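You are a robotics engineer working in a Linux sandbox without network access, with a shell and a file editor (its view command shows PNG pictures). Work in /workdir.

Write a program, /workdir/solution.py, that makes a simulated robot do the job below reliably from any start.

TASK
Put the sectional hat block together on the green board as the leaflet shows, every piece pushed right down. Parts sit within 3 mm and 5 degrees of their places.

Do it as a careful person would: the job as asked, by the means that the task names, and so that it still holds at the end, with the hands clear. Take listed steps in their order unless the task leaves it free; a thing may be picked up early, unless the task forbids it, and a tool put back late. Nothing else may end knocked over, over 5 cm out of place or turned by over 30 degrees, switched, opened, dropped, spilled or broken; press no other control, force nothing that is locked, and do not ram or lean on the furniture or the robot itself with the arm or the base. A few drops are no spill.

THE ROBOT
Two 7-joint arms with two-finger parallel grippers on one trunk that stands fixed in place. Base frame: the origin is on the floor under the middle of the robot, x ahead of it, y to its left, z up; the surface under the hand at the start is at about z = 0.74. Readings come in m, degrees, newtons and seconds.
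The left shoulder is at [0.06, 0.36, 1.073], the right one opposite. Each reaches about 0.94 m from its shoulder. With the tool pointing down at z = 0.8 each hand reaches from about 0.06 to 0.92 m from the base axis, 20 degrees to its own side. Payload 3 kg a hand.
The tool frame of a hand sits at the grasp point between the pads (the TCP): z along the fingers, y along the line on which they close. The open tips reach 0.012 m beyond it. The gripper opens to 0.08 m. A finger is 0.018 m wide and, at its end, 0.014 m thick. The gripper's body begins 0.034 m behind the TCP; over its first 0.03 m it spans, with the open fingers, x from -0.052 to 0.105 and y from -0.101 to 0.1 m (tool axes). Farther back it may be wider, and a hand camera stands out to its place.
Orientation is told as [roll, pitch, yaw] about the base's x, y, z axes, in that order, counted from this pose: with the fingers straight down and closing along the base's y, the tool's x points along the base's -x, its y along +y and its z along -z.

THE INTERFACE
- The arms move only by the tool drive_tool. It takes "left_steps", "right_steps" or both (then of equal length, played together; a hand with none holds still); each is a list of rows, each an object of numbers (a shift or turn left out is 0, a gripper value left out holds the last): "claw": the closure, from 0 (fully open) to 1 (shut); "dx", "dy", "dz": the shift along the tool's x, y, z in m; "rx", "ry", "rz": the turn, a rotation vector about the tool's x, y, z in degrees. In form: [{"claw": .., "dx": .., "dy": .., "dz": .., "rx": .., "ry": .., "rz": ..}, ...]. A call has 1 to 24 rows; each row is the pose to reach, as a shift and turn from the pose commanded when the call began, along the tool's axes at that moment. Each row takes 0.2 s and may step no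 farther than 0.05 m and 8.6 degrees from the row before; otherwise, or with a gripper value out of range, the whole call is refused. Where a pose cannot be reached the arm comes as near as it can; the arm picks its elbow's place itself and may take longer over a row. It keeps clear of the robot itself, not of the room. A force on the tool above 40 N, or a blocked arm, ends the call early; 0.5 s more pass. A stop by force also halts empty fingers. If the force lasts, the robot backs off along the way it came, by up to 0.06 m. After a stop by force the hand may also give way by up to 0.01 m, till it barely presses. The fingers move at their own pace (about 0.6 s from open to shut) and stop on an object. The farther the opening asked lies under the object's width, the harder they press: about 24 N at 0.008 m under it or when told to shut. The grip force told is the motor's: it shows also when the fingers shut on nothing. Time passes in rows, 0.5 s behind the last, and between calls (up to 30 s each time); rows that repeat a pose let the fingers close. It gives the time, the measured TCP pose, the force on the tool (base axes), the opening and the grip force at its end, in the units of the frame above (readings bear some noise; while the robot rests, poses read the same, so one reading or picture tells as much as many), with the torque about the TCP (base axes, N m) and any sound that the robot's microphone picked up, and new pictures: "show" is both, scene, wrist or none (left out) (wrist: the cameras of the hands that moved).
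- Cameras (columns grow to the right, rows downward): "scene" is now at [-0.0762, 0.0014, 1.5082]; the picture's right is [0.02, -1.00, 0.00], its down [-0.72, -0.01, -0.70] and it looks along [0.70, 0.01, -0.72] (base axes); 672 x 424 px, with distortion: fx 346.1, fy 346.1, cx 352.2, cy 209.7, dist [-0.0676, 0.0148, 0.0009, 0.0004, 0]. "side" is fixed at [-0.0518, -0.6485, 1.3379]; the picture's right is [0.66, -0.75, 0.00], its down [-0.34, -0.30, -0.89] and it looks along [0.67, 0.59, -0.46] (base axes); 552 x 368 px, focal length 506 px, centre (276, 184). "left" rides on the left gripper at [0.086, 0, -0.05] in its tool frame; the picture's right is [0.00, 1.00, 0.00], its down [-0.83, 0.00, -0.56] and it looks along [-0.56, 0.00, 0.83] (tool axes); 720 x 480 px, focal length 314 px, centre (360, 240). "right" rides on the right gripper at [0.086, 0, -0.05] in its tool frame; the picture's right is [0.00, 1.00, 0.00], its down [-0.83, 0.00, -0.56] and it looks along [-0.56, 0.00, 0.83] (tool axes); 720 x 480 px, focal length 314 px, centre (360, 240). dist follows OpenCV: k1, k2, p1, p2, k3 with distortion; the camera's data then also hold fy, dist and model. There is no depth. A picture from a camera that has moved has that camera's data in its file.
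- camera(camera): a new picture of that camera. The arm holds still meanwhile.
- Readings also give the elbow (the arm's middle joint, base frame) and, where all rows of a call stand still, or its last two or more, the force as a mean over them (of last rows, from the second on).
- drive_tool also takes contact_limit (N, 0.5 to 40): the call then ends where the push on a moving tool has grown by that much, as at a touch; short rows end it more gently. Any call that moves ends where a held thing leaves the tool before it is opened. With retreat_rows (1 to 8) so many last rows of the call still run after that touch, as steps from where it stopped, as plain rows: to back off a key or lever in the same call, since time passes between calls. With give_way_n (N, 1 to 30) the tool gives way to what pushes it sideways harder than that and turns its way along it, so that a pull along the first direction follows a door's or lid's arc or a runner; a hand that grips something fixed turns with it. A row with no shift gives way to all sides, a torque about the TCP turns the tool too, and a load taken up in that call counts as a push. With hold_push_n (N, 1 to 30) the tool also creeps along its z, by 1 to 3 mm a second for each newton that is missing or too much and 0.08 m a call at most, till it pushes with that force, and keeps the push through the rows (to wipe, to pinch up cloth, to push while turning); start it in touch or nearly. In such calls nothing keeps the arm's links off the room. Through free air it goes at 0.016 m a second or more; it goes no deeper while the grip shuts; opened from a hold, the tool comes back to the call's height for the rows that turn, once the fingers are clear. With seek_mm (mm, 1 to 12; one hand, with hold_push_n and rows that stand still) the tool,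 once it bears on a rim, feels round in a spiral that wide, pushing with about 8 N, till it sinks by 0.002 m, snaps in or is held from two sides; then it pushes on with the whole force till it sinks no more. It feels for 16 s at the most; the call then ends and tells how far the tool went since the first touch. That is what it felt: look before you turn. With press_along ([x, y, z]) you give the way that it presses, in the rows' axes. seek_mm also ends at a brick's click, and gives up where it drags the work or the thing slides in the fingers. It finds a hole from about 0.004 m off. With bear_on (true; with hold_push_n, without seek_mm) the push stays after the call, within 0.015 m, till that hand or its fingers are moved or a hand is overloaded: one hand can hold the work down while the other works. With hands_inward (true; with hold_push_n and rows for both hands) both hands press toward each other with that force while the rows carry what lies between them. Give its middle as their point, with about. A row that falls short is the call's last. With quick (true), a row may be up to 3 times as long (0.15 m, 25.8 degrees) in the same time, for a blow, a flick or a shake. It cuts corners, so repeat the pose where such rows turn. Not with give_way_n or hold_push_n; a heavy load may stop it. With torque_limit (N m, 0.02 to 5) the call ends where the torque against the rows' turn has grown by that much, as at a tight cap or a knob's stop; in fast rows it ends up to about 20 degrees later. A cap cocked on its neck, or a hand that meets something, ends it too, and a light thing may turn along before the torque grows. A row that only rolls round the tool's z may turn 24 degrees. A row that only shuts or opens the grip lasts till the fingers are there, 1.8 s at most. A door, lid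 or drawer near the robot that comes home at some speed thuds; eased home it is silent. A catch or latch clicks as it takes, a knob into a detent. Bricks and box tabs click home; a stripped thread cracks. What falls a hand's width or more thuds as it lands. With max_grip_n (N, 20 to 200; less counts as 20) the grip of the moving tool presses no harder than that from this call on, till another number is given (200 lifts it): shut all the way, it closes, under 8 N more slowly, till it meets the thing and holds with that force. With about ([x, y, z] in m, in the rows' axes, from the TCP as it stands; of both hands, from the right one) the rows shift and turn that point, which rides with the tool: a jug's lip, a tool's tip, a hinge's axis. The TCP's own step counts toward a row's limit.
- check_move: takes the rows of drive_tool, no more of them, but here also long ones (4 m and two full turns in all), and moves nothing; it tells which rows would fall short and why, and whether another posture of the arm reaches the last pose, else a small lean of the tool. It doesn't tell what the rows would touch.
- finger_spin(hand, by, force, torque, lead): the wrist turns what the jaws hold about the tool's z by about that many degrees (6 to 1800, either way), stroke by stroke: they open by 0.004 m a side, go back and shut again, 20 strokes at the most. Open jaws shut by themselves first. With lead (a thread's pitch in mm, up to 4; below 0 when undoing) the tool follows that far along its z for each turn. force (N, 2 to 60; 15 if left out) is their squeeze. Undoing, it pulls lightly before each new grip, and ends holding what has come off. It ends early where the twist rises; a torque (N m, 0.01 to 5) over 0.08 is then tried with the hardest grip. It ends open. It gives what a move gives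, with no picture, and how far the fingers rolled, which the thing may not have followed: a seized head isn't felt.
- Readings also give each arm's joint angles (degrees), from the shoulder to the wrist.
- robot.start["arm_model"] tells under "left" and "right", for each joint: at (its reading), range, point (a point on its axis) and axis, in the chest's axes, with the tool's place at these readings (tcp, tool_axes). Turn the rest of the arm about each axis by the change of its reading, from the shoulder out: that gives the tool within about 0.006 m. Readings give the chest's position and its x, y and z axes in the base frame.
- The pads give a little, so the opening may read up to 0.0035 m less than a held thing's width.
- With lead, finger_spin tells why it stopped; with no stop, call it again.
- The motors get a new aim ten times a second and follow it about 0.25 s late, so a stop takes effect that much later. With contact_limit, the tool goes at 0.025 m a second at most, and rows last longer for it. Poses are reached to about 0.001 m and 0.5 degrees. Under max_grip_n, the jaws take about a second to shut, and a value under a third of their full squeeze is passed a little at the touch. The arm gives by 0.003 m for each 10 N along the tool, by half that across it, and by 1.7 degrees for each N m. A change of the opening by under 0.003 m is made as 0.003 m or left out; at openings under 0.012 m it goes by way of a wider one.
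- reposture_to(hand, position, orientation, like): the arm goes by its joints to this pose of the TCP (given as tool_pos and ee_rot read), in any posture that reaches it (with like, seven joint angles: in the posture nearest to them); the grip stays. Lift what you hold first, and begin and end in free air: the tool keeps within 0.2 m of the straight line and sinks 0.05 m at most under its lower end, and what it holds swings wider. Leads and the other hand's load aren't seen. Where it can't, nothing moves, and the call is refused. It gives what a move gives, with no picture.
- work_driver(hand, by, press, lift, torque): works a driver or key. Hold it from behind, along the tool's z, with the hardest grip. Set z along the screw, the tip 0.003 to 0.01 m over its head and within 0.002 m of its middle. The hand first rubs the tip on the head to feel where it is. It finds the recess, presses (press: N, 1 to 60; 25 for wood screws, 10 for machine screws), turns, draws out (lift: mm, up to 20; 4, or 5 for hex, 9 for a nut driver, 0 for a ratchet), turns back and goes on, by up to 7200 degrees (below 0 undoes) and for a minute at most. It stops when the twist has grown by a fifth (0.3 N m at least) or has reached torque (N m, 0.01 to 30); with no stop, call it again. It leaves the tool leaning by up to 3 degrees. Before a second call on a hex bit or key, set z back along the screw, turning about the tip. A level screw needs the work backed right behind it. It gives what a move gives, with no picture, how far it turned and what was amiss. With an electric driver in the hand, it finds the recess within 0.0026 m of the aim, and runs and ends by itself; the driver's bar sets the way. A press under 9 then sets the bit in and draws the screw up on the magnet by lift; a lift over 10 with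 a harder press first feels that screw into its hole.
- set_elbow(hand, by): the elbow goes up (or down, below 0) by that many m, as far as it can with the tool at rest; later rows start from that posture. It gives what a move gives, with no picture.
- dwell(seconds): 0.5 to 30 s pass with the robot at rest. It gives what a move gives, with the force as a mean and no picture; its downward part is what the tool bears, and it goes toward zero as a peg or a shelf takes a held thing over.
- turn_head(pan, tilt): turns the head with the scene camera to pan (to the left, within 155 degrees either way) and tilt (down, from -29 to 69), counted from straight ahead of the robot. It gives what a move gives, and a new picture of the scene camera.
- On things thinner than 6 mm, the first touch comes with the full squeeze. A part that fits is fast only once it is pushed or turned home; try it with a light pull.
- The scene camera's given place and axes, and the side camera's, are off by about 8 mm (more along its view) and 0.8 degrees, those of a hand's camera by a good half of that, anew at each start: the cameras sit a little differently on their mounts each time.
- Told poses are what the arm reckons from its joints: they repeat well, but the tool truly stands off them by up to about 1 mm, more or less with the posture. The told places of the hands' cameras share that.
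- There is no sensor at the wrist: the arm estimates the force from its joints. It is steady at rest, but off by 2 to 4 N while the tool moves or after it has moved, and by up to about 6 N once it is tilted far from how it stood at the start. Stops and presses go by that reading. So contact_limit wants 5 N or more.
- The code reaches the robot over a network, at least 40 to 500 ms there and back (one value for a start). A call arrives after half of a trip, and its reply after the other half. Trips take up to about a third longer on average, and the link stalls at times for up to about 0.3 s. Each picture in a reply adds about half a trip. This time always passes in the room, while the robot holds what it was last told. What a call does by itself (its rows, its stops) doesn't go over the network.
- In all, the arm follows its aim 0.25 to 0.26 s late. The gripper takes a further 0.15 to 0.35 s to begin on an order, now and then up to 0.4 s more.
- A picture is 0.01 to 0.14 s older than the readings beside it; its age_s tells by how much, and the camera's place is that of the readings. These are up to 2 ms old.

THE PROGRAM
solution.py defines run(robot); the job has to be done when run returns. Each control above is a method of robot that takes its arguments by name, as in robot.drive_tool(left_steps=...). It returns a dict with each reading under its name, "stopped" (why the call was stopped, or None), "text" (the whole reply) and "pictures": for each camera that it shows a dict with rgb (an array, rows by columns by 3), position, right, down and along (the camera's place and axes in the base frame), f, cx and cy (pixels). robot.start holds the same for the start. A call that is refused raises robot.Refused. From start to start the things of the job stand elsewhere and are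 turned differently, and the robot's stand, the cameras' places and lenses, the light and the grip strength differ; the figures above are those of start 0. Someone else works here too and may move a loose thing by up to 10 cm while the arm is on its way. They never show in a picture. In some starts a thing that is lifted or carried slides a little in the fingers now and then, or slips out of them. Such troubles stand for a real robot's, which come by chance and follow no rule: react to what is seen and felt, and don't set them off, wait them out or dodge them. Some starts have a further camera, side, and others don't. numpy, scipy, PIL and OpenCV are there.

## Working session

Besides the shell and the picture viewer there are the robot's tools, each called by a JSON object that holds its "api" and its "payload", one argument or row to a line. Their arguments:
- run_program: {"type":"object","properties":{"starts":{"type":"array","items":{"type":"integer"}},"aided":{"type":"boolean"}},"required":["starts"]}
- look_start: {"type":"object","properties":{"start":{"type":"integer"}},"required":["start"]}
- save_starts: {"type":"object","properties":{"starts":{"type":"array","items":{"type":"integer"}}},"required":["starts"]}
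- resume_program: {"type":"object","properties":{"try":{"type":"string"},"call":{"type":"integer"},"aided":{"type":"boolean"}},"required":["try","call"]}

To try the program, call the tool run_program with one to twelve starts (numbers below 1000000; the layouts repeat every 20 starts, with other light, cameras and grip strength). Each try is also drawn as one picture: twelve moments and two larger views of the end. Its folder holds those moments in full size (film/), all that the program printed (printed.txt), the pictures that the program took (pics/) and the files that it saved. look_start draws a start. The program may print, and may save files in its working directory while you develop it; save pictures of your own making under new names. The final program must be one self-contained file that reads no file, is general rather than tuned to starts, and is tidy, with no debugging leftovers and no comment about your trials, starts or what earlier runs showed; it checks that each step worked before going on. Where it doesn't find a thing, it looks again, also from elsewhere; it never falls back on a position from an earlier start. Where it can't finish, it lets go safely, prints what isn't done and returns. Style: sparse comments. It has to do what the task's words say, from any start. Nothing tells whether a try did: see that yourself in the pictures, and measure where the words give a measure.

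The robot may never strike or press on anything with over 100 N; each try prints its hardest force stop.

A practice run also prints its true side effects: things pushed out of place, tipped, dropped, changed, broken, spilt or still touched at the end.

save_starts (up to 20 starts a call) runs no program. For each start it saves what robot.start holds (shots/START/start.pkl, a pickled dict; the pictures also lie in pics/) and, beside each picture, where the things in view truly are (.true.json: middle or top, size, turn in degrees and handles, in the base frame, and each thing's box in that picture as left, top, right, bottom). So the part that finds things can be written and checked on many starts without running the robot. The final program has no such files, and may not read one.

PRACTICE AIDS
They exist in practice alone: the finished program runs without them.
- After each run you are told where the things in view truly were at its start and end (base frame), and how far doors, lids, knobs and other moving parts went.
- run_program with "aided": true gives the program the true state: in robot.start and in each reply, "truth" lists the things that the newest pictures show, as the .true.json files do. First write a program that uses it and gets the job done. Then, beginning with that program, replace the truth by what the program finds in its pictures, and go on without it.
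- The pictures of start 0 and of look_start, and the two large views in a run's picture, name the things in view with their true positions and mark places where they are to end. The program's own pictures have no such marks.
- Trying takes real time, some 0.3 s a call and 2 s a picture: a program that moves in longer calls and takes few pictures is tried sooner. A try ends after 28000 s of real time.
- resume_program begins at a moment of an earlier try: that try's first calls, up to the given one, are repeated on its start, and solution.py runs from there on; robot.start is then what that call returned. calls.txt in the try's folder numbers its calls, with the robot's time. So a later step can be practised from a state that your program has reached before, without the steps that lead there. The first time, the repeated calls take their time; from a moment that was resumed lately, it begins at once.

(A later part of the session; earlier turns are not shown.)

```bash
cd /workdir && sed -n 420,820p solution.py
```

```text
    def project(self, points, pose=None):
        pose = self.pose if pose is None else pose
        local = (points - pose[:3, 3]) @ pose[:3, :3]
        ray = np.clip(local[..., :2] / np.maximum(local[..., 2:], 1e-3), -3, 3)
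        r2 = (ray ** 2).sum(-1, keepdims=True)
        return ray * (1 + self.radial[0] * r2 + self.radial[1] * r2 ** 2) * self.focal + self.centre

    def sample(self, image, pixels):
        pixels = pixels.astype(np.float32)
        return cv2.remap(image, pixels[..., 0], pixels[..., 1], cv2.INTER_LINEAR, borderMode=cv2.BORDER_REPLICATE)

    def contains(self, pixels, margin=4):
        return ((pixels > margin) & (pixels < np.array(self.rgb.shape[1::-1]) - 1 - margin)).all(-1)

    def profiles(self, pixels, normals, steps):
        """Colours along each normal, averaged over a short stretch of the edge."""
        along = np.stack([normals[:, 1], -normals[:, 0]], 1)[:, None]
        line = pixels[:, None] + steps[None, :, None] * normals[:, None]
        return sum(self.sample(self.rgb, line + k * along) for k in (-1.5, 0, 1.5)) / 3


# The band of redness, log((R + 15) / (G + 15)) with the table as grey, that each wood shows at these levels of R.
RED_LEVELS = (0, 30, 60, 150, 200, 255)
TINTS = {"light": ((0, 0.12, 0.12, 0.1, 0.06, 0.03), (0.1, 0.33, 0.27, 0.23, 0.19, 0.14)),
         "dark": ((0, 0.2, 0.2, 0.15, 0.11, 0.1), (0.1, 0.58, 0.5, 0.42, 0.35, 0.2)),
         "red": ((0, 0.4, 0.48, 0.42, 0.32, 0.25), (0.1, 1.0, 1.1, 0.9, 0.8, 0.7))}


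def likeness(colours, wood):
    """How well colours fit a wood, from 0 to 1. Near black nothing can be told; glare may well be light wood."""
    red, green = colours[..., 0], colours[..., 1]
    tint = np.log((red + 15) / (green + 15))
    low, high = (np.interp(red, RED_LEVELS, band) for band in TINTS[wood])
    fit = np.clip(0.5 + np.minimum(tint - low, high - tint) / 0.05, 0, 1)
    fit = 0.3 + (fit - 0.3) * np.clip(np.minimum(red - 6, 250 - green) / 30, 0, 1)
    return np.maximum(fit, np.clip((green - 165) / 50, 0, 0.75)) if wood == "light" else fit


def plane_grid(low, high, z, step):
    xs, ys = (np.arange(low[i], high[i], step) for i in (0, 1))
    return np.stack(np.meshgrid(xs, ys, [z], indexing="ij"), -1)[:, :, 0]


def best_peaks(response, trust, steps, reach):
    """Per row, the place and clearness (0 to 1) of the best local peak, near and trusted ones preferred."""
    left, mid, right, trust = response[:, :-2], response[:, 1:-1], response[:, 2:], trust[:, 1:-1]
    away = np.abs(steps[1:-1]) / np.reshape(reach, (-1, 1))
    merit = np.where((mid > left) & (mid >= right) & (away <= 1), trust * mid / (3 + mid) * (1 - 0.6 * away ** 2), 0)
    best = np.arange(len(mid)), merit.argmax(1)
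    a, b, c = left[best], mid[best], right[best]
    fine = np.clip((a - c) / (2 * (a - 2 * b + c) - 1e-9), -0.5, 0.5)
    return steps[best[1] + 1] + fine * (steps[1] - steps[0]), (merit[best] > 0) * trust[best] * np.clip(b - 0.3, 0, 1)


def image_normals(view, points, tangents):
    pixels = view.project(points)
    along = unit(view.project(points + 1e-3 * tangents) - pixels)
    return pixels, np.stack([-along[:, 1], along[:, 0]], 1)


def board_lines():
    """Points and directions on the white outline that is painted on the board."""
    points, tangents = [], []
    t = np.linspace(0, 2 * np.pi, 120, endpoint=False)
    for a, b in (CROWN_AXES, BRIM_AXES):
        points.append(np.c_[a * np.cos(t), b * np.sin(t)])
        tangents.append(np.c_[-a * np.sin(t), b * np.cos(t)])
    strokes = [((-0.06, y), (0.06, y), 20) for y in (-0.03, -0.023, 0.023, 0.03)]
    strokes += [((x, -0.017), (x, 0.017), 8) for x in (-0.018, 0.018)]
    for corner in np.array(list(product((-1, 1), repeat=2))) / np.sqrt(2):
        strokes.append((corner * np.add(CROWN_AXES, 0.005), corner * np.add(BRIM_AXES, -0.005), 8))
    for start, end, count in strokes:
        points.append(np.linspace(start, end, count))
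        tangents.append(np.tile(np.subtract(end, start), (count, 1)))
    return tuple(np.pad(a, ((0, 0), (0, 1))) for a in (np.vstack(points), unit(np.vstack(tangents))))


LINE_POINTS, LINE_TANGENTS = board_lines()


def search_board(view, low, high, step=0.002):
    """Coarse pose of the board in one picture, and how well its white lines match there."""
    grid = plane_grid(np.subtract(low, 0.14), np.add(high, 0.14), TABLE_Z + BOARD_HEIGHT, step)
    pixels = view.project(grid)
    grey = np.log(view.sample(view.rgb.mean(2), pixels) + 20)
    ridge = cv2.morphologyEx(grey, cv2.MORPH_TOPHAT, np.ones((7, 7), np.uint8))
    ridge = cv2.GaussianBlur(np.minimum(ridge, 0.4) * view.contains(pixels), (0, 0), 1.0)
    ridge += np.random.default_rng(0).normal(0, 0.01, ridge.shape).astype(np.float32)
    half = int(0.14 / step)
    best = (-1.0, None)
    for yaw in range(-90, 90, 4):
        stencil = np.zeros((2 * half + 1,) * 2, np.float32)
        cells = (apply(turn(z=yaw), LINE_POINTS)[:, :2] / step).round().astype(int) + half
        stencil[cells[:, 0], cells[:, 1]] = 1
        match = cv2.matchTemplate(ridge, cv2.GaussianBlur(stencil, (0, 0), 1.5), cv2.TM_CCOEFF_NORMED)
        _, score, _, (j, i) = cv2.minMaxLoc(match)
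        if score > best[0]:
            best = (score, flat_pose(*grid[i + half, j + half], yaw))
    return best


def hidden(eye, points, solids):
    """Which points have one of the convex solids (planes, pose) between them and the eye."""
    blocked, rays = np.zeros(len(points), bool), points - eye
    for planes, pose in solids:
        enter, leave = chords(planes @ inverse(pose), eye, rays)
        blocked |= np.maximum(enter, 0) < np.minimum(leave, 1) - 0.002 / np.linalg.norm(rays, axis=1)
    return blocked


# Model points with the pixels and normals at which they were found, how clearly, and the search width.
Match = namedtuple("Match", "points pixels normals strength width")


def match_marks(view, pose, points, tangents, reach, solids, respond):
    """Searches across each point's line, within reach (m), for the best peak of a response."""
    eye, world = view.pose[:3, 3], apply(pose, points)
    pixels, normals = image_normals(view, world, tangents @ pose[:3, :3].T)
    seen = np.nonzero(view.contains(pixels))[0]
    seen = seen[~hidden(eye, world[seen], [*solids, *view.solids])]
    if len(seen) < 5:
        return []
    pixels, normals = pixels[seen], normals[seen]
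    width = np.clip(reach * view.focal[0] / np.linalg.norm(world[seen] - eye, axis=1), 1.5, 25)
    steps = np.arange(-width.max() - 6, width.max() + 6, 0.5)
    offset, strength = best_peaks(*respond(view.profiles(pixels, normals, steps), seen), steps, width)
    return [Match(points[seen], pixels + offset[:, None] * normals, normals, strength, width)]


def ridge_response(colours, _):
    ridge = -150 * gaussian_filter1d(np.log(colours.mean(2) + 30), 3.2, axis=1, order=2)
    return np.maximum(ridge, 0), np.ones_like(ridge)


def match_piece(view, shape, pose, reach, solids):
    eye = apply(inverse(pose), view.pose[:3, 3])
    index, outline = shape.visible(eye)
    points, tangents = shape.points[index], shape.tangents[index]
    # Directions are chosen so that the image normals point out of the piece.
    tangents = tangents * np.sign(dots(np.cross(points - eye, tangents), shape.faces[index].sum(1)) + 1e-12)[:, None]

    def respond(colours, seen):
        slope = gaussian_filter1d(colours, 2.0, axis=1, order=1)
        tint = slope - slope.mean(2, keepdims=True)
        edge = 50 * np.sqrt(slope.mean(2) ** 2 + 2 * (tint ** 2).sum(2)) / (colours.mean((1, 2))[:, None] + 25)
        wood = likeness(colours, shape.wood)
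        inside, outside = np.roll(wood, 4, axis=1), np.roll(wood, -4, axis=1)
        return edge, (0.15 + 0.85 * inside) * np.where(outline[seen, None], 1 - 0.4 * outside, 0.3 + 0.7 * outside)

    return match_marks(view, pose, points, tangents, reach, solids, respond)


def match_board(view, board, reach, seated=(), solids=()):
    """Finds the white lines and the edges of the seated pieces; all points are in the board's frame."""
    placed = [Piece(p.shape, seat_pose(board, p.shape, p.seat)) for p in seated]
    solids = [*solids, *(solid for piece in placed for solid in piece.solids())]
    widened = [(planes - [0, 0, 0, 0.003], pose) for planes, pose in solids]
    matches = match_marks(view, board, LINE_POINTS, LINE_TANGENTS, reach, widened, ridge_response)
    for piece in placed:
        matches += [match._replace(points=apply(inverse(board) @ piece.pose, match.points))
                    for match in match_piece(view, piece.shape, piece.pose, reach, solids)]
    return matches


def pose_rows(view, pose, points, normals):
    """How far points move along their image normals per unit of twist in the pose's frame."""
    world = apply(pose, points)
    base = view.project(world)
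    slope = np.stack([dots(view.project(world + 1e-5 * pose[:3, i]) - base, normals) for i in range(3)], 1) / 1e-5
    return np.c_[slope, np.cross(points, slope) * np.pi / 180]


def fit(matcher, pose, views, spread, reaches):
    """Draws a pose onto the marks found in the views; spread says how free its six components are.
    Returns the pose and the share of the marks that the pictures bear out."""
    prior, spread, support = pose, np.asarray(spread, float), 0.0
    for reach in reaches:
        found = [(view, match) for view in views for match in matcher(view, pose, reach)]
        if not found:
            return pose, 0.0
        strength, width = (np.concatenate([match[k] for _, match in found]) for k in (3, 4))
        rows = np.vstack([pose_rows(view, pose, m.points, m.normals) for view, m in found]) * spread
        for _ in range(4):
            errors = np.concatenate([dots(view.project(apply(pose, m.points)) - m.pixels, m.normals) for view, m in found])
            weights = 30 * len(views) / len(errors) * strength / (1 + (errors / np.maximum(0.25 * width, 0.5)) ** 2)
            pull = rows.T @ (weights * errors) + untwist(inverse(prior) @ pose) / spread
            pose = pose @ twist(-spread * np.linalg.solve(rows.T @ (rows * weights[:, None]) + np.eye(6), pull))
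        support = np.mean(strength * np.exp(-0.5 * errors ** 2))
    return pose, support


def fit_piece(shape, pose, views, spread, reaches, solids=(), frame=None):
    """Fits a piece; spread is meant in the given frame, else in the piece's own."""
    frame = pose if frame is None else frame
    offset = inverse(frame) @ pose

    def matcher(view, at, reach):
        return [match._replace(points=apply(offset, match.points))
                for match in match_piece(view, shape, at @ offset, reach, solids)]

    frame, support = fit(matcher, frame, views, spread, reaches)
    return frame @ offset, support


def fit_board(board, views, spread, reaches, seated=(), solids=()):
    return fit(lambda view, at, reach: match_board(view, at, reach, seated, solids), board, views, spread, reaches)


def calibrate(views, board):
    """Fits the camera's mount and the board's pose to several pictures of the empty board."""
    found = []
    for view in views:
        _, seen = search_board(view, board[:2, 3] - 0.035, board[:2, 3] + 0.035)
        seen = seen @ turn(z=180 * round((yaw_of(board) - yaw_of(seen)) / 180))
        seen, _ = fit_board(seen, [view], [0.01, 0.01, 0.01, 1, 1, 3], (0.006, 0.004, 0.002, 0.001))
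        found += [(view, match) for match in match_board(view, seen, 0.001)]
    prior = np.r_[np.zeros(6), board[:2, 3], TABLE_Z + BOARD_HEIGHT, yaw_of(board)]
    spread = np.r_[0.004, 0.004, 0.008, [0.5] * 3, 0.1, 0.1, 0.0007, 20.0]
    strength = np.concatenate([match.strength for _, match in found])

    def misfit(x):
        mount, pose = twist(x[:6]), flat_pose(*x[6:])
        return np.concatenate([dots(view.project(apply(pose, m.points), view.told @ mount) - m.pixels, m.normals)
                               for view, m in found])

    def cost(x, scale):
        error = misfit(x)
        return np.r_[0.2 * strength * error / np.sqrt(1 + np.abs(error) / scale), (x - prior) / spread]

    guess = prior
    for scale in (5.0, 0.7):
        guess = least_squares(cost, guess, args=(scale,), x_scale="jac").x
    return twist(guess[:6]), flat_pose(*guess[6:]), np.mean(strength * (np.abs(misfit(guess)) < 1.5))


def table_tint(views, board):
    """The colour of the table in front of the board, scaled to a green of 1."""
    grid = apply(board, plane_grid((-0.25, -0.3), (-0.15, 0.3), -BOARD_HEIGHT, 0.005))
    colours = np.vstack([view.sample(view.rgb, view.project(grid))[view.contains(view.project(grid))] for view in views]) + 1
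    return np.median(colours / colours[:, 1:2], 0) if len(colours) else 1.0


class Hull:
    """For each wood, the space that shows its colour from all sides."""
    CELL = 0.004

    def __init__(self, views, board, low, high):
        self.low = np.array([*low, TABLE_Z - self.CELL])
        axes = [np.arange(a, b, self.CELL) for a, b in zip(self.low, (*high, TABLE_Z + 0.2))]
        self.grid, seen = np.stack(np.meshgrid(*axes, indexing="ij"), -1), []
        for view in views:
            colours = cv2.GaussianBlur(view.rgb, (0, 0), 1.0)
            woods = np.stack([likeness(colours, wood) for wood in TINTS], -1)
            # A piece of another wood may be in front, so that counts for a little.
            woods = np.maximum(woods, 0.4 * woods.max(-1, keepdims=True)).astype(np.float32)
            woods[view.fingers > 0] = np.nan
            pixels = view.project(self.grid.reshape(len(self.grid), -1, 3))
            seen.append(np.where(view.contains(pixels, 1)[..., None], view.sample(woods, pixels), np.nan))
        self.filled = np.nan_to_num(np.sort(seen, 0)[:3].mean(0)).reshape(*self.grid.shape[:3], -1)
        self.filled[(edge_distance(board, self.grid) < 0) | (self.grid[..., 2] < furniture_height(board, self.grid) - 0.001)] = 0

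    def erase(self, piece):
        near = np.linalg.norm(self.grid - apply(piece.pose, piece.shape.core), axis=-1) < 0.11
        near[near] = piece.shape.contains(apply(inverse(piece.pose), self.grid[near]), 0.004)
        self.filled[near] = 0

    def score(self, shape, poses, count):
        """High where the piece's surface is in the hull and its surroundings are not."""
        some = slice(None, None, len(shape.points) // count + 1)
        points, normals = shape.points[some], unit(shape.faces[some].sum(1))
        shells = np.vstack([points - 0.002 * normals, points + 0.008 * normals])
        cells = (poses[:, :3, :3] @ shells.T + (poses[:, :3, 3] - self.low)[..., None]) / self.CELL + 0.5
        index = np.ravel_multi_index(tuple(cells.astype(int).swapaxes(0, 1)), self.grid.shape[:3], "clip")
        inside, outside = self.filled[..., list(TINTS).index(shape.wood)].ravel()[index].reshape(len(poses), 2, -1).mean(2).T
        return inside - 0.6 * outside

    def climb(self, shape, poses, freedom, rng):
        """Improves each pose by random steps; gives the scores and poses, the best first."""
        for size in np.geomspace(1.5, 0.25, 10):
            steps = rng.normal(size=(16, 6)) * freedom * size * [1, 1, 1, 1.5, 1.5, 1.5]
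            steps = np.array([np.eye(4)] + [shape.turned(np.eye(4), twist(step)) for step in steps])
            tries = poses[:, None] @ steps
            scores = self.score(shape, tries.reshape(-1, 4, 4), 100).reshape(len(poses), -1)
            poses = tries[np.arange(len(poses)), scores.argmax(1)]
        order = np.argsort(-scores.max(1))
        return scores.max(1)[order], poses[order]

    def places(self, shape, tumbled):
        """Spots where the piece may be, each with the clearly different poses that it may have there."""
        rng, count = np.random.default_rng(0), 40000 if tumbled else 15000
        filled = self.filled[..., list(TINTS).index(shape.wood)] > 0.6
        height = TABLE_Z + SLOT_FLOOR * (shape is SLIP) + shape.core[2]
        cores = self.grid[filled & (tumbled or np.abs(self.grid[..., 2] - height) < 0.6 * self.CELL)]
        if not len(cores):
            return []
        cores, turns = rng.choice(cores, count), rng.normal(size=(count, 4))
        if tumbled:
            turns[::2, :2] *= 0.25
        else:
            turns[:, :2], cores[:, 2] = 0, height
        poses = np.tile(np.eye(4), (count, 1, 1))
        poses[:, :3, :3], poses[:, :3, 3] = Rotation.from_quat(turns).as_matrix(), cores
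        poses = poses @ shift(*-shape.core)
        freedom = np.multiply(FREE, [1] * 6 if tumbled else [1, 1, 0, 0, 0, 1])
        order = np.argsort(-self.score(shape, poses, 50))
        cells = (cores[order, :2] / 0.04).round()
        best = np.concatenate([order[(cells == cell).all(1)][:25] for cell in np.unique(cells[:300], axis=0)])
        spots = []
        for score, pose in zip(*self.climb(shape, poses[best], freedom, rng)):
            core = apply(pose, shape.core)
            if score > 0.35 and len(spots) < 5 and all(np.linalg.norm(core - other) > 0.025 for other, _ in spots):
                twins = [shape.turned(pose, turn(*angles))
                         for angles in Rotation.create_group("O" if tumbled else "C4").as_rotvec(degrees=True)]
                scores, twins = self.climb(shape, np.array([pose] + twins), freedom / 2, rng)
                kept = []
                for twin in twins[scores > scores[0] - 0.13]:
                    if len(kept) < 10 and not any(is_near(twin, other, 1, 30) for other in kept):
                        kept.append(twin)
                spots.append((core, kept))
        return [poses for _, poses in spots]


FLIPS = (np.eye(4), turn(x=180), turn(y=180), turn(z=180))


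def overlap(shape, pose, solids):
    """The share of a piece that would lie inside other things."""
    points = apply(pose, shape.points - 0.003 * unit(shape.faces.sum(1)))
    inside = [(apply(inverse(at), points) @ planes[:, :3].T + planes[:, 3] < 0).all(1) for planes, at in solids]
    return np.any(inside, 0).mean()


def poses_at_seat(shape, seat, relief):
    """Poses of a piece that sticks in its seat or leans near it."""
    leaning = np.array([shape.turned(seat @ shift(x), turn(y=angle))
                        for x, angle in product((-0.045, -0.03, -0.015, 0, 0.015), (-90, -55, -25, 0, 25, 55, 90))])
    leaning = moved(leaning, np.outer(-0.003 - relief.clearance(leaning, shape.skin), UP))
    return [*leaning, *moved(seat, np.outer(np.arange(0, shape.height, 0.01), UP))]


def locate(shape, hull, views, solids, relief=None, seats=()):
    """The pose in which the pictures bear the piece out best, with its support. Given the relief,
    the piece may also have tumbled or may stick in one of the seats."""

    def refined(pose, spread):
        frame = shift(*apply(pose, shape.core))
        pose, support = fit_piece(shape, pose, views, spread, (0.008, 0.005, 0.003, 0.002, 0.002), solids, frame)
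        return pose, support - overlap(shape, pose, solids)

    def settled(pose):
        pose, support = refined(pose, FREE)
        if shape.holes and pose[2, 2] < 0:
            pose, support = refined(pose @ shift(z=shape.height) @ turn(x=180), FREE)
        flat = laid_flat(shape, pose)
        propped = relief.clearance(pose, shape.skin) < 0.004 and not is_near(pose, flat, 0.005, 4)
        return [(pose, support - 0.05)] * int(propped) + [refined(flat, FLAT) for _ in range(int(is_near(pose, flat, 0.012, 12)))]

    def rounds():
        for poses in hull.places(shape, False):
            yield [refined(pose, FLAT) for pose in poses]
        if relief:
            for poses in hull.places(shape, True):
                yield [found for pose in poses for found in settled(pose)]
            for seat in seats:
                yield [found for pose in poses_at_seat(shape, seat, relief) for found in settled(pose)]

    best = (None, 0.0)
    for fits in rounds():
        for count, turns in ((5, FLIPS[:1]), (2, FLIPS), (4, FLIPS[:1])) if relief else ():
            fits.sort(key=lambda found: -found[1])
            fits += [found for pose, _ in fits[:count] for flip in turns for found in settled(shape.turned(pose, flip))]
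        best = max([best, *fits], key=lambda found: found[1])
        if best[1] > (0.75 if relief else 0.62):
            break
    return best


class Trouble(Exception):
    """A step did not work out."""


class Mishap(Trouble):
    """A piece has fallen, which says little against the plan."""


GIVE = 0.0003  # m per N along the tool
LEGS = np.array([np.interp(range(73), (0, 14, 58, 72), weights) for weights in np.eye(4)]).T
ASIDES = np.array([np.zeros(6)] + [np.r_[apply(turn(z=heading), (-length, 0, 0)), 0, 0, 0]
                                   for heading in range(0, 360, 30) for length in (0.05, 0.11, 0.19)])


class Arm:
    def __init__(self, robot, side):
        self.robot, self.side = robot, side
        self.sign = 1 if side == "left" else -1
        self.mount = np.eye(4)
        self.balance = 1.0
        self.board = None
        self.load = None
        self.stopped = None
```

```bash
cd /workdir && sed -n 820,1290p solution.py
```

```text
        self.stopped = None
        self.avoided = []
        self.read(robot.start)
        self.camera = inverse(self.pose) @ View(robot.start["pictures"][side]).told
        self.shoulder = np.add(robot.start["chest position"], robot.start["arm_model"][side]["point"][0])
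        self.rest = shift(0.36, 0.48 * self.sign, 1.02) @ stance()

    def read(self, reply):
        roll, pitch, yaw = reply[self.side + "_ee_rot"]
        self.pose = self.aim = shift(*reply[self.side + "_tool_pos"]) @ stance(yaw, pitch, roll)
        self.opening = reply[self.side + "_opening"]
        self.joints = reply[self.side + "_joint angles"]
        self.reply = reply

    def strain(self, poses):
        """A cost that grows as the arm nears its full stretch, its tightest fold, the end of its last joint
        or the other hand's resting place."""
        axis = poses[..., :3, 2]
        wrist = poses[..., :3, 3] - 0.207 * axis
        back, apart = self.shoulder - wrist, np.linalg.norm(wrist[..., :2] - self.rest[:2, 3] * [1, -1], axis=-1)
        toward = unit(back - dots(back, axis)[..., None] * axis)
        stretch = np.linalg.norm(back - 0.088 * toward, axis=-1)
        spin = np.degrees(np.arctan2(dots(toward, poses[..., :3, 1]), dots(toward, poses[..., :3, 0])))
        spin = np.abs(wrap(spin + 45 * self.sign))
        excess = [(stretch - 0.685) / 0.012, (0.23 - stretch) / 0.012, (spin - 120) / 16, (0.25 - apart) / 0.02]
        cost = (np.maximum(excess, 0) ** 2).sum(0)
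        for pose in self.avoided:
            cost = cost + 8 * (np.abs((poses - pose) / [0.25, 0.25, 0.25, 0.2]).max((-1, -2)) < 1)
        return np.where((stretch < 0.713) & (stretch > 0.17) & (spin < 152) & (apart > 0.2), cost, np.inf)

    def angles(self, pose):
        """Yaw and lean, with the yaw on the branch that the last joint can reach."""
        lean = unit(np.cross(pose[:3, 2], UP)) * tilt_of(pose @ TOOL_DOWN)
        yaw = yaw_of(turn(*-lean) @ pose @ TOOL_DOWN)
        x, y = pose[:2, 3] - self.shoulder[:2]
        middle = np.degrees(np.arctan2(y, x)) - 45 * self.sign
        return np.array([middle + wrap(yaw - middle), *lean[:2]])

    def drive(self, poses, opening=None, **options):
        """Plays the poses as rows; tells whether they ran through without a stop."""
        for first in range(0, len(poses), 24):
            batch, back = poses[first:first + 24], inverse(self.aim)
            rows = [dict(zip(("dx", "dy", "dz", "rx", "ry", "rz"), untwist(back @ p).tolist())) for p in batch]
            if opening is not None:
                for row in rows:
                    row["claw"] = float(np.clip(1 - opening / 0.08, 0, 1))
            self.read(self.robot.drive_tool(**{self.side + "_steps": rows}, **options))
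            self.stopped = None if "left the tool" in str(self.reply["stopped"]) else self.reply["stopped"]
            self.check_load()
            if self.stopped or not self.is_at(batch[-1]):
                break
            if self.is_at(batch[-1], 0.002, 1.0):
                self.aim = batch[-1] @ twist(0.3 * untwist(inverse(batch[-1]) @ self.pose))
        return not self.stopped

    def check_load(self):
        if self.load and self.reply[self.side + "_gripper_force"] < 8:
            self.read(self.robot.dwell(seconds=1.5))
        if self.load and self.opening < self.load.width / 2:
            (piece, held, _), self.load = self.load, None
            piece.pose = self.pose @ held
            raise Mishap(f"the {piece.shape.name} slipped out of the fingers")

    def coordinates(self, pose):
        return np.r_[pose[:3, 3], self.angles(pose)]

    def line(self, goal, step):
        return poses_along([self.coordinates(self.aim), self.coordinates(goal)], step)

    def is_at(self, goal, within=0.005, degrees=2.0):
        return is_near(self.pose, goal, within, degrees)

    def move(self, goal, step=0.03, opening=None, **options):
        """Goes straight to the goal; tells whether it arrived."""
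        for _ in range(3):
            if not self.drive(self.line(goal, step), opening, **options):
                return False
            if self.is_at(goal):
                return True
        return False

    def go(self, goal, step=0.03, opening=None, **options):
        if not self.move(goal, step, opening, **options):
            self.fail(goal)

    def fail(self, goal):
        self.avoided.append(goal)
        raise Trouble(f"the {self.side} hand did not get through: {self.stopped or 'out of reach'}")

    def lift_elbow(self):
        """Long moves let the elbow wander sideways; this brings it back up."""
        x, y, _ = unit((self.pose[:3, 3] - 0.207 * self.pose[:3, 2] - self.shoulder) * [1, 1, 0])
        if abs(np.dot(self.reply[self.side + "_elbow"] - self.shoulder, [-y, x, 0])) > 0.06:
            self.read(self.robot.set_elbow(hand=self.side, by=0.3))

    def is_twisted(self):
        return abs(self.joints[2]) > 55 or not self.load and (abs(self.joints[4]) > 110 or self.joints[5] < 0)

    def park(self, relief):
        """Goes to the resting place and takes the arm's natural posture there."""
        if not self.is_at(self.rest, 0.02, 10):
            try:
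                self.travel(relief, self.rest)
            except Mishap:
                raise
            except Trouble:
                self.move(moved(self.pose, max(1.0 - self.pose[2, 3], 0) * UP))
                if self.pose[2, 3] < 0.9:
                    raise
        if not self.is_at(self.rest, 0.02, 10) or abs(self.joints[2]) > 20 or self.is_twisted():
            self.reposture(self.rest, [-20, -40, 0, 160, 0, 65, -20])
        if self.is_at(self.rest, 0.02, 10) and self.is_twisted():
            self.unwind()

    def reposture(self, pose, like):
        with suppress(self.robot.Refused):
            self.read(self.robot.reposture_to(hand=self.side, position=pose[:3, 3].tolist(), orientation=[0, 0, 0], like=like))

    def unwind(self):
        """Turns the joints back step by step, at a place where the upper arm stands upright."""
        spot, natural = moved(self.rest, (0.24, -0.1 * self.sign, 0.05)), np.array([0, 0, 0, 120, 0, 61, 0])
        self.move(spot)
        for step in (35, 35, 35, 35, 35, 360):
            self.reposture(spot, (self.joints + np.clip(natural - self.joints, -step, step)).tolist())
        self.move(self.rest)

    def rise(self, height):
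        self.go(shift(z=height) @ self.aim, 0.015)

    def grip(self, opening):
        self.drive([self.aim] * 2, opening)

    def look(self):
        view = View(self.robot.camera(camera=self.side)["pictures"][self.side], self.mount, self.balance)
        view.tool = view.told @ inverse(self.camera)
        for corners in finger_corners(self.opening):
            grown = corners + 0.0015 * np.sign(corners - corners.mean(0))
            view.solids.append((hull_planes(grown), view.tool))
            cv2.fillConvexPoly(view.fingers, cv2.convexHull(view.project(apply(view.tool, grown)).astype(np.int32)), 1)
        return view

    def viewpoint(self, relief, target, distance, yaw, pitch):
        """A free and reachable tool pose, near the wished yaw and pitch, that looks at the target."""
        sight = np.array([-np.sin(np.radians(22)), 0, np.cos(np.radians(22))])
        offsets = np.array(list(product(range(-180, 180, 15), range(-30, 31, 10), (0, 0.05, 0.1))))
        poses = np.array([shift(*target) @ stance(yaw + a, pitch + b)
                          @ shift(*(-(distance + c) * sight - self.camera[:3, 3])) for a, b, c in offsets])
        cost = ((offsets / [30, 12, 0.04]) ** 2).sum(1) + self.strain(poses)
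        cost[(relief.clearance(poses, hand_points(0.08)) < 0.012) | (poses[:, 2, 3] < TABLE_Z + 0.11)] = np.inf
        return poses[cost.argmin()] if np.isfinite(cost.min()) else None

    def fingertips(self, relief, spots):
        """The best tool pose for touching the first spot with the closed fingertips and going on through
        the others, and its cost."""
        offsets = np.array(list(product(range(-180, 180, 15), range(-36, 37, 6))))
        yaw = self.angles(self.pose)[0]
        tools = np.array([shift(z=0.009 * abs(np.sin(np.radians(b)))) @ stance(yaw + a, b) @ shift(z=-0.012) for a, b in offsets])
        cost = ((offsets / [120, 12]) ** 2).sum(1)
        for spot in spots:
            cost += self.strain(moved(tools, spot)) / len(spots)
            cost[relief.clearance(moved(tools, spot), HAND_POINTS[HAND_POINTS[:, 2] < 0]) < 0.003] = np.inf
        return cost.min(), moved(tools[cost.argmin()], spots[0])

    def stroke(self, relief, tool, offset, push, level=True):
        """Feels for a top with the closed fingertips and draws them along it, pushing down with so many N."""
        self.travel(relief, shift(z=0.03) @ tool)
        self.grip(0)
        self.move(shift(z=-0.015) @ tool, 0.004, contact_limit=6)
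        step = min(np.linalg.norm(offset) / 8, 0.005)
        if level:
            self.drive(self.line(moved(self.pose, offset - GIVE * push * UP), step))
        else:
            self.drive(self.line(moved(self.aim, offset), step), 0, hold_push_n=push, press_along=(-self.aim[2, :3]).tolist())
        self.rise(0.04)

    def routes(self, relief, goal, points, asides):
        """Ways to the goal in three legs, of which the middle one turns the hand, and their costs; asides tell
        where the legs meet. A load stays low, and is best kept off other things and off the table's edges."""
        first, last = self.coordinates(self.pose), self.coordinates(goal)
        stops = LEGS @ np.array([[first, first + a, last + b, last] for a, b in asides])
        turns = np.array([leaning(*angles) for angles in stops[0, :, 3:]])
        level = stops[..., 2] - relief.clearance(moved(turns, stops[..., :3]), points, bool(self.load)) + 0.02
        steps = np.linalg.norm(np.diff(stops, axis=1) * [1, 1, 0, 0.001, 0.001, 0.001], axis=-1)
        if self.load:
            along = np.pad(steps.cumsum(1), ((0, 0), (1, 0)))
            level[:, -1] = last[2]
            stops[..., 2] = (level[:, None] - 3 * np.maximum(np.abs(along[:, None] - along[..., None]) - 0.035, 0)).max(-1)
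        else:
            stops[..., 2] = np.maximum(stops[..., 2], level.max(1, keepdims=True))
        poses = moved(turns, stops[..., :3])
        steps = np.c_[stops[:, 0, 2] - first[2], np.hypot(steps, np.diff(stops[..., 2]))]
        harm = 0.1 + (relief.fall_risk(poses @ self.load.held, self.load.piece.shape) if self.load else 0)
        return stops, (steps * harm).sum(1) + 0.02 * np.minimum(self.strain(poses), 100).mean(1)

    def route(self, relief, goal, opening):
        points = hand_points(0.08 if opening else self.opening)
        if self.load:
            points = np.vstack([points, apply(self.load.held, self.load.piece.shape.skin)])
        choices, best = ASIDES if self.load else ASIDES[:4], [ASIDES[0], ASIDES[3]]
        for end in (0, 1, 0):
            asides = np.array([best] * len(choices))
            asides[:, end] = choices
            best = asides[self.routes(relief, goal, points[::3], asides)[1].argmin()]
        return self.routes(relief, goal, points, [best])[0][0]

    def travel(self, relief, goal, opening=None):
        """Goes up as far as it must, across and down."""
        for _ in range(4):
            if self.is_at(goal):
                break
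            stops = self.route(relief, goal, opening)
            if stops[0, 2] > self.pose[2, 3] + 0.002:
                self.rise(stops[0, 2] - self.pose[2, 3])
            poses = poses_along([self.coordinates(self.aim), *stops[1:], self.coordinates(goal)], 0.02 if self.load else 0.03)
            for batch in np.array_split(poses, len(poses) // 24 + 1):
                arrived = self.drive(batch, opening) and self.is_at(batch[-1])
                self.lift_elbow()
                if not arrived:
                    break
            if self.stopped:
                break
        if self.stopped or not self.is_at(goal):
            self.fail(goal)


class Relief:
    """Heights of all that stands on the table, widened by a few millimetres."""
    CELL = 0.002
    GRID = plane_grid((0.0, -0.9), (1.2, 0.9), 0.0, CELL)

    def __init__(self, board, pieces, slots):
        self.board = board
        self.heights = furniture_height(board, self.GRID).astype(np.float32)
        blocks = [(BOARD_CORNERS, board)]
        blocks += [(box_corners((x - 0.004, x + 0.004), (y - 0.004, y + 0.004), (0, z)), board) for x, y, z in PEGS]
        blocks += [(box_corners((-0.016, 0.016), (-0.046, 0.046), (-SLOT_FLOOR, 0.017)), slot) for slot in slots]
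        for corners, pose in blocks:
            self.fill(self.heights, corners, [hull_planes(corners)], pose)
        for piece in pieces:
            self.fill(self.heights, piece.shape.corners, piece.shape.solids, piece.pose)
        disc = cv2.getStructuringElement(cv2.MORPH_ELLIPSE, (5, 5))
        self.heights = cv2.dilate(self.heights, disc)
        self.wider = cv2.dilate(self.heights, disc)

    def cells(self, points):
        index = ((points[..., :2] - self.GRID[0, 0, :2]) / self.CELL + 0.5).astype(int)
        return np.clip(index, 0, np.array(self.heights.shape) - 1)

    def add(self, corners, pose, margin):
        corners = corners + margin * np.sign(corners - corners.mean(0))
        for heights in (self.heights, self.wider):
            self.fill(heights, corners, [hull_planes(corners)], pose)

    def fill(self, heights, corners, solids, pose):
        cells = self.cells(apply(pose, corners))
        window = tuple(slice(a, b + 1) for a, b in zip(cells.min(0), cells.max(0)))
        for planes in solids:
            bottom, top = chords(planes @ inverse(pose), self.GRID[window], UP)
            heights[window] = np.maximum(heights[window], np.where(top > bottom, top, 0))

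    def gaps(self, points, wide=False):
        cells = self.cells(points)
        return points[..., 2] - (self.wider if wide else self.heights)[cells[..., 0], cells[..., 1]]

    def clearance(self, poses, points, wide=False):
        """How far each pose could sink before one of its points touches something."""
        return self.gaps(apply(poses, points), wide).min(-1)

    def fall_risk(self, poses, shape):
        """How bad it would be to lose a piece at each pose."""
        points = shape.skin[::5]
        height = apply(poses, points)[..., 2].min(-1) - TABLE_Z
        over_things = self.clearance(poses, points, True) < height - 0.003
        near_edge = np.clip(1.5 - edge_distance(self.board, poses[..., :3, 3]) / (0.05 + height), 0, 1)
        return 10 * height * (1 + 3 * over_things + 10 * near_edge)


# An ending holds a cost for each grasp; its seat is None where the piece is only set down on the table.
Ending = namedtuple("Ending", "arm goal seat costs")
# With a skew the hand comes askew and the piece turns into it; air is the piece's pose for a handover.
Plan = namedtuple("Plan", "cost piece arm grasp skew ending air", defaults=[None] * 5)
Load = namedtuple("Load", "piece held width")
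SKEW_ANGLES = [(0, 0, 0)] + [(sign * x, 0, sign * z) for x, z in ((0, 15), (10, 0), (20, 0), (0, 28)) for sign in (1, -1)]
SKEWS = [turn(*angles) for angles in SKEW_ANGLES]


def cheapest(plans):
    return min(plans, key=lambda plan: plan.cost)


def slip_way(goal, rock, early=0.012, deeper=0.0):
    """Poses in which a slip enters its gap edge first, rights itself against the inner pieces, and then
    dips into the brim with one end (rock: 1 or -1) before the other. The table is in mm and degrees."""
    # The columns are out, along, up, lean and rock.
    table = np.array([(3.7, 0, 81, 32, 0), (3.7, 0, 73.2, 32, 0), (-0.5, 0, 71.8, 32, 0), (-2, 0, 71, 17, 0),
                      (-1.8, 0, 68.5, 7, 0), (-1, 0, 64, 0, 0), (0, 0, 46, 0, 0), (0, -4, 30, 0, 7), (0, -4, 16, 0, 7),
                      (0, 5, 16, 0, 7), (0, 3, 15, 0, 0), (0, -0.5, 1000 * early, 0, 0)])
    table[1:4, 2] -= deeper
    steps = [np.interp(np.linspace(0, 11, 34), range(12), column) for column in table.T]
    corner = shift(-0.003, 0.071 * rock)
    return [goal @ shift(out / 1000, rock * along / 1000, up / 1000) @ corner @ turn(-rock * dip, -lean) @ inverse(corner)
            for out, along, up, lean, dip in zip(*steps)]


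def way_out(tools):
    """The steepest direction in which the open fingers slide off a piece."""
    closing = tools[..., :3, 1]
    return unit(UP - closing * closing[..., 2:])


def finger_room(skew):
    return 0.012 + 0.0007 * np.linalg.norm(SKEW_ANGLES[skew])


def pose_costs(arm, tools, limit=64):
    tilt = tilt_of(tools @ TOOL_DOWN)
    return np.where(tilt < limit, (tilt / 25) ** 2 + arm.strain(tools), np.inf)


def pick_costs(arm, relief, shape, pose, skew=0):
    """What each grasp costs on a piece at the pose; the relief is without that piece."""
    pose = moved(pose, max(TABLE_Z - apply(pose, shape.corners)[:, 2].min(), 0) * UP)
    tools = pose @ shape.grasps @ SKEWS[skew]
    cost = shape.costs / 2 + pose_costs(arm, tools) + 0.6 * np.linalg.norm(SKEW_ANGLES[skew])
    if skew:
        cost[shape.widths + finger_room(skew) > 0.085] = np.inf
        usable = np.nonzero(cost < 40)[0]
        cost[usable[hand_gap(apply(inverse(tools[usable]) @ pose, shape.skin[::2])) < 0]] = np.inf
    away = way_out(pose @ shape.grasps)
    checks = [(0, False, np.inf)] + [(back, False, np.inf) for back in (0.015, 0.04) if tilt_of(pose) > 3] + [(0, True, 1)]
    for back, wide, price in checks:
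        usable = np.nonzero(cost < 40)[0]
        room = relief.clearance(moved(tools[usable], back * away[usable]), hand_points(shape.widths[usable] + finger_room(skew)), wide)
        cost[usable[room < 0.001]] += price
    return np.where(cost < 40, cost, np.inf)


def release_height(relief, tools, width):
    """How far above its place a piece has to be let go, for the hand to stay clear."""
    return np.maximum(0.001 - relief.clearance(tools, hand_points(width + 0.008)), 0)


def seat_costs(arm, relief, shape, goal):
    tools = goal @ shape.grasps
    cost = shape.costs / 2 + pose_costs(arm, tools)
    if shape is SLIP:
        cost += np.min([arm.strain(np.array(slip_way(goal, rock))[::3, None] @ shape.grasps).max(0) for rock in (-1, 1)], 0)
    usable = np.isfinite(cost)
    early = release_height(relief, tools[usable], shape.widths[usable])
    cost[usable] += np.where(early > shape.drop, np.inf, early / 0.005)
    return cost


def free_spots(board, relief, shape):
    """Poses on the bare table in front of the board in which the piece has room around it."""
    reach = np.linalg.norm(shape.corners[:, :2], axis=1).max() + 0.02
    disc = plane_grid((-reach, -reach), (reach + 0.001, reach + 0.001), 0.001, 0.008).reshape(-1, 3)
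    disc = disc[np.linalg.norm(disc[:, :2], axis=1) <= reach]
    spots = [shift(x, y, TABLE_Z) for x, y, _ in apply(board, box_corners(np.arange(-0.28, 0, 0.02), np.arange(-0.4, 0.41, 0.04), [0]))]
    spots = [spot for spot in spots if relief.clearance(spot, disc) > 0]
    wishes = apply(board, [(-0.22, y, 0) for y in (0, -0.15, 0.15)])
    return [min(spots, key=lambda spot: np.linalg.norm(spot[:3, 3] - wish)) @ turn(z=yaw)
            for wish in wishes if spots for yaw in range(0, 360, 30)]


def strokes(board, relief, piece):
    """Level shifts of a piece, first those that rub on nothing and end in the open in front of the board."""
    points = apply(piece.pose, piece.shape.skin[::3])
    around = np.array([apply(turn(z=heading), (1, 0, 0)) for heading in range(0, 360, 15)])

    def overlap(offsets):
        return np.clip(-relief.gaps(points + offsets[..., None, :]) - 0.002, 0, 0.05).mean((-1, -2))

    shifts = np.vstack([length * around for length in (0.03, 0.06, 0.1)])
    rub = overlap(shifts[:, None] * np.linspace(0.2, 1, 5)[:, None])
    crowd = overlap(shifts[:, None] + np.vstack([0.02 * around[::3], 0.045 * around[::2]]))
    ends = piece.core() + shifts
    away = np.linalg.norm((ends - apply(board, (-0.22, 0, 0)))[:, :2], axis=1)
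    return shifts[np.argsort(300 * rub + 50 * crowd + away + 10 * np.maximum(0.09 - edge_distance(board, ends), 0))]


def drag_spot(relief, piece, ahead):
    """Where the fingertips go to draw a piece ahead: just behind its middle, or behind its ridge if it leans."""
    skin = apply(piece.pose, piece.shape.skin) - piece.core()
    back = min(0.012, 0.2 * np.ptp(skin[:, 2]))
    if not piece.rests():
        in_line = skin[np.abs(skin @ np.cross(UP, ahead)) < 0.012]
        back = max(back, 0.014 - in_line[in_line[:, 2].argmax()] @ ahead)
    spot = piece.core() - back * ahead
    return spot - relief.gaps(spot + box_corners((-0.007, 0.007), (-0.007, 0.007), [0])).min() * UP


def hands_gap(first, first_width, second, second_width):
    """How far two hands on one piece keep apart, also while one of them comes or goes."""
    relative = inverse(first) @ second
    first_width, second_width = first_width + 0.01, second_width + 0.01
    return np.minimum(hand_gap(apply(relative, hand_points(second_width)), first_width),
                      hand_gap(apply(inverse(relative), hand_points(first_width)), second_width))


class Planner:
    """Finds the cheapest next move for one loose piece: straight to a seat, by way of the table,
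    or from hand to hand."""

    def __init__(self, arms, board, relief, piece):
        self.arms, self.board, self.relief, self.piece, self.shape = arms, board, relief, piece, piece.shape
        self.taking = {arm: np.array([pick_costs(arm, relief, self.shape, piece.pose, skew) for skew in range(len(SKEWS))])
                       for arm in arms}
        self.spots = None

    def plan(self, seat):
        goals = [(arm, seat_pose(arm.board, self.shape, seat + flip))
                 for arm in self.arms for flip in ((0, 180) if self.shape is WEDGE else (0,))]
        endings = [Ending(arm, goal, seat, seat_costs(arm, self.relief, self.shape, goal)) for arm, goal in goals]
        least = min(ending.costs.min() for ending in endings)
        plan = cheapest(map(self.with_one_hand, endings))
        if plan.cost > least + 6 and self.shape is not SLIP:
            endings += self.table_endings(endings)
            plan = cheapest(map(self.with_one_hand, endings))
        if plan.cost > least + 30:
            plan = cheapest([plan, *(self.with_handover(arm, endings) for arm in self.arms)])
        return plan

    def table_endings(self, seatings):
        if self.spots is None:
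            self.spots = [(spot, {arm: pick_costs(arm, self.relief, self.shape, spot) for arm in self.arms})
                          for spot in free_spots(self.board, self.relief, self.shape)]
        return [Ending(arm, spot, None, there[arm] + 5 + min((there[end.arm] + end.costs).min() for end in seatings))
                for spot, there in self.spots for arm in self.arms]

    def with_one_hand(self, ending):
        cost = self.taking[ending.arm] + ending.costs
        skew, grasp = np.unravel_index(cost.argmin(), cost.shape)
        return Plan(cost.min(), self.piece, ending.arm, grasp, skew, ending)

    def with_handover(self, giver, endings):
        grasps, widths = self.shape.grasps, self.shape.widths
        endings = [ending for ending in endings if ending.arm is not giver]
        onward = np.array([ending.costs for ending in endings])
        cost = self.taking[giver].min(0)[:, None] + onward.min(0) + self.shape.costs[:, None] / 2
        between = np.degrees(np.arccos(np.clip(grasps[:, :3, 2] @ grasps[:, :3, 2].T, -1, 1)))
        cost[(between < 50) | (between > 146)] = np.inf
        pairs = np.argsort((cost + (between / 50) ** 2).ravel())[:min(np.isfinite(cost).sum(), 30000)]
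        plans = [Plan(np.inf, self.piece)]
        for start in range(0, len(pairs), 500):
            first, second = np.unravel_index(pairs[start:start + 500], cost.shape)
            gaps = hands_gap(grasps[first], widths[first], grasps[second], widths[second])
            for a, b, gap in zip(first[gaps > 0.001], second[gaps > 0.001], gaps[gaps > 0.001]):
                ending = endings[onward[:, b].argmin()]
                extra, air = self.meeting(giver, a, ending.arm, b)
                extra += 15 + max(0.01 - gap, 0) / 0.002
                plans.append(Plan(cost[a, b] + extra, self.piece, giver, a, self.taking[giver][:, a].argmin(), ending, air))
            if sum(np.isfinite(plan.cost) for plan in plans) > 150:
                break
        return cheapest(plans)

    def meeting(self, giver, first, taker, second):
        """The piece's best pose in the air for two grasps, each hand coming from its own side, and its cost."""
        tools = self.shape.grasps[[first, second]]
        up, left = -unit(tools[0, :3, 2] + tools[1, :3, 2]), giver.sign * unit(tools[1, :3, 2] - tools[0, :3, 2])
        frame = shift(*tools[:, :3, 3].mean(0))
        frame[:3, :3] = np.column_stack([np.cross(left, up), left, up])
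        poses = MEETINGS @ inverse(frame)
        cost = MEETING_COSTS.copy()
        for arm, tool in zip((giver, taker), tools):
            cost += pose_costs(arm, poses @ tool, 74)
        for k in np.argsort(cost)[:np.isfinite(cost).sum()]:
            if min(self.relief.clearance(poses[k] @ tools, hand_points(0.08)).min(),
                   self.relief.clearance(poses[k], self.shape.skin)) > 0.02:
                return cost[k], poses[k]
        return np.inf, None
```

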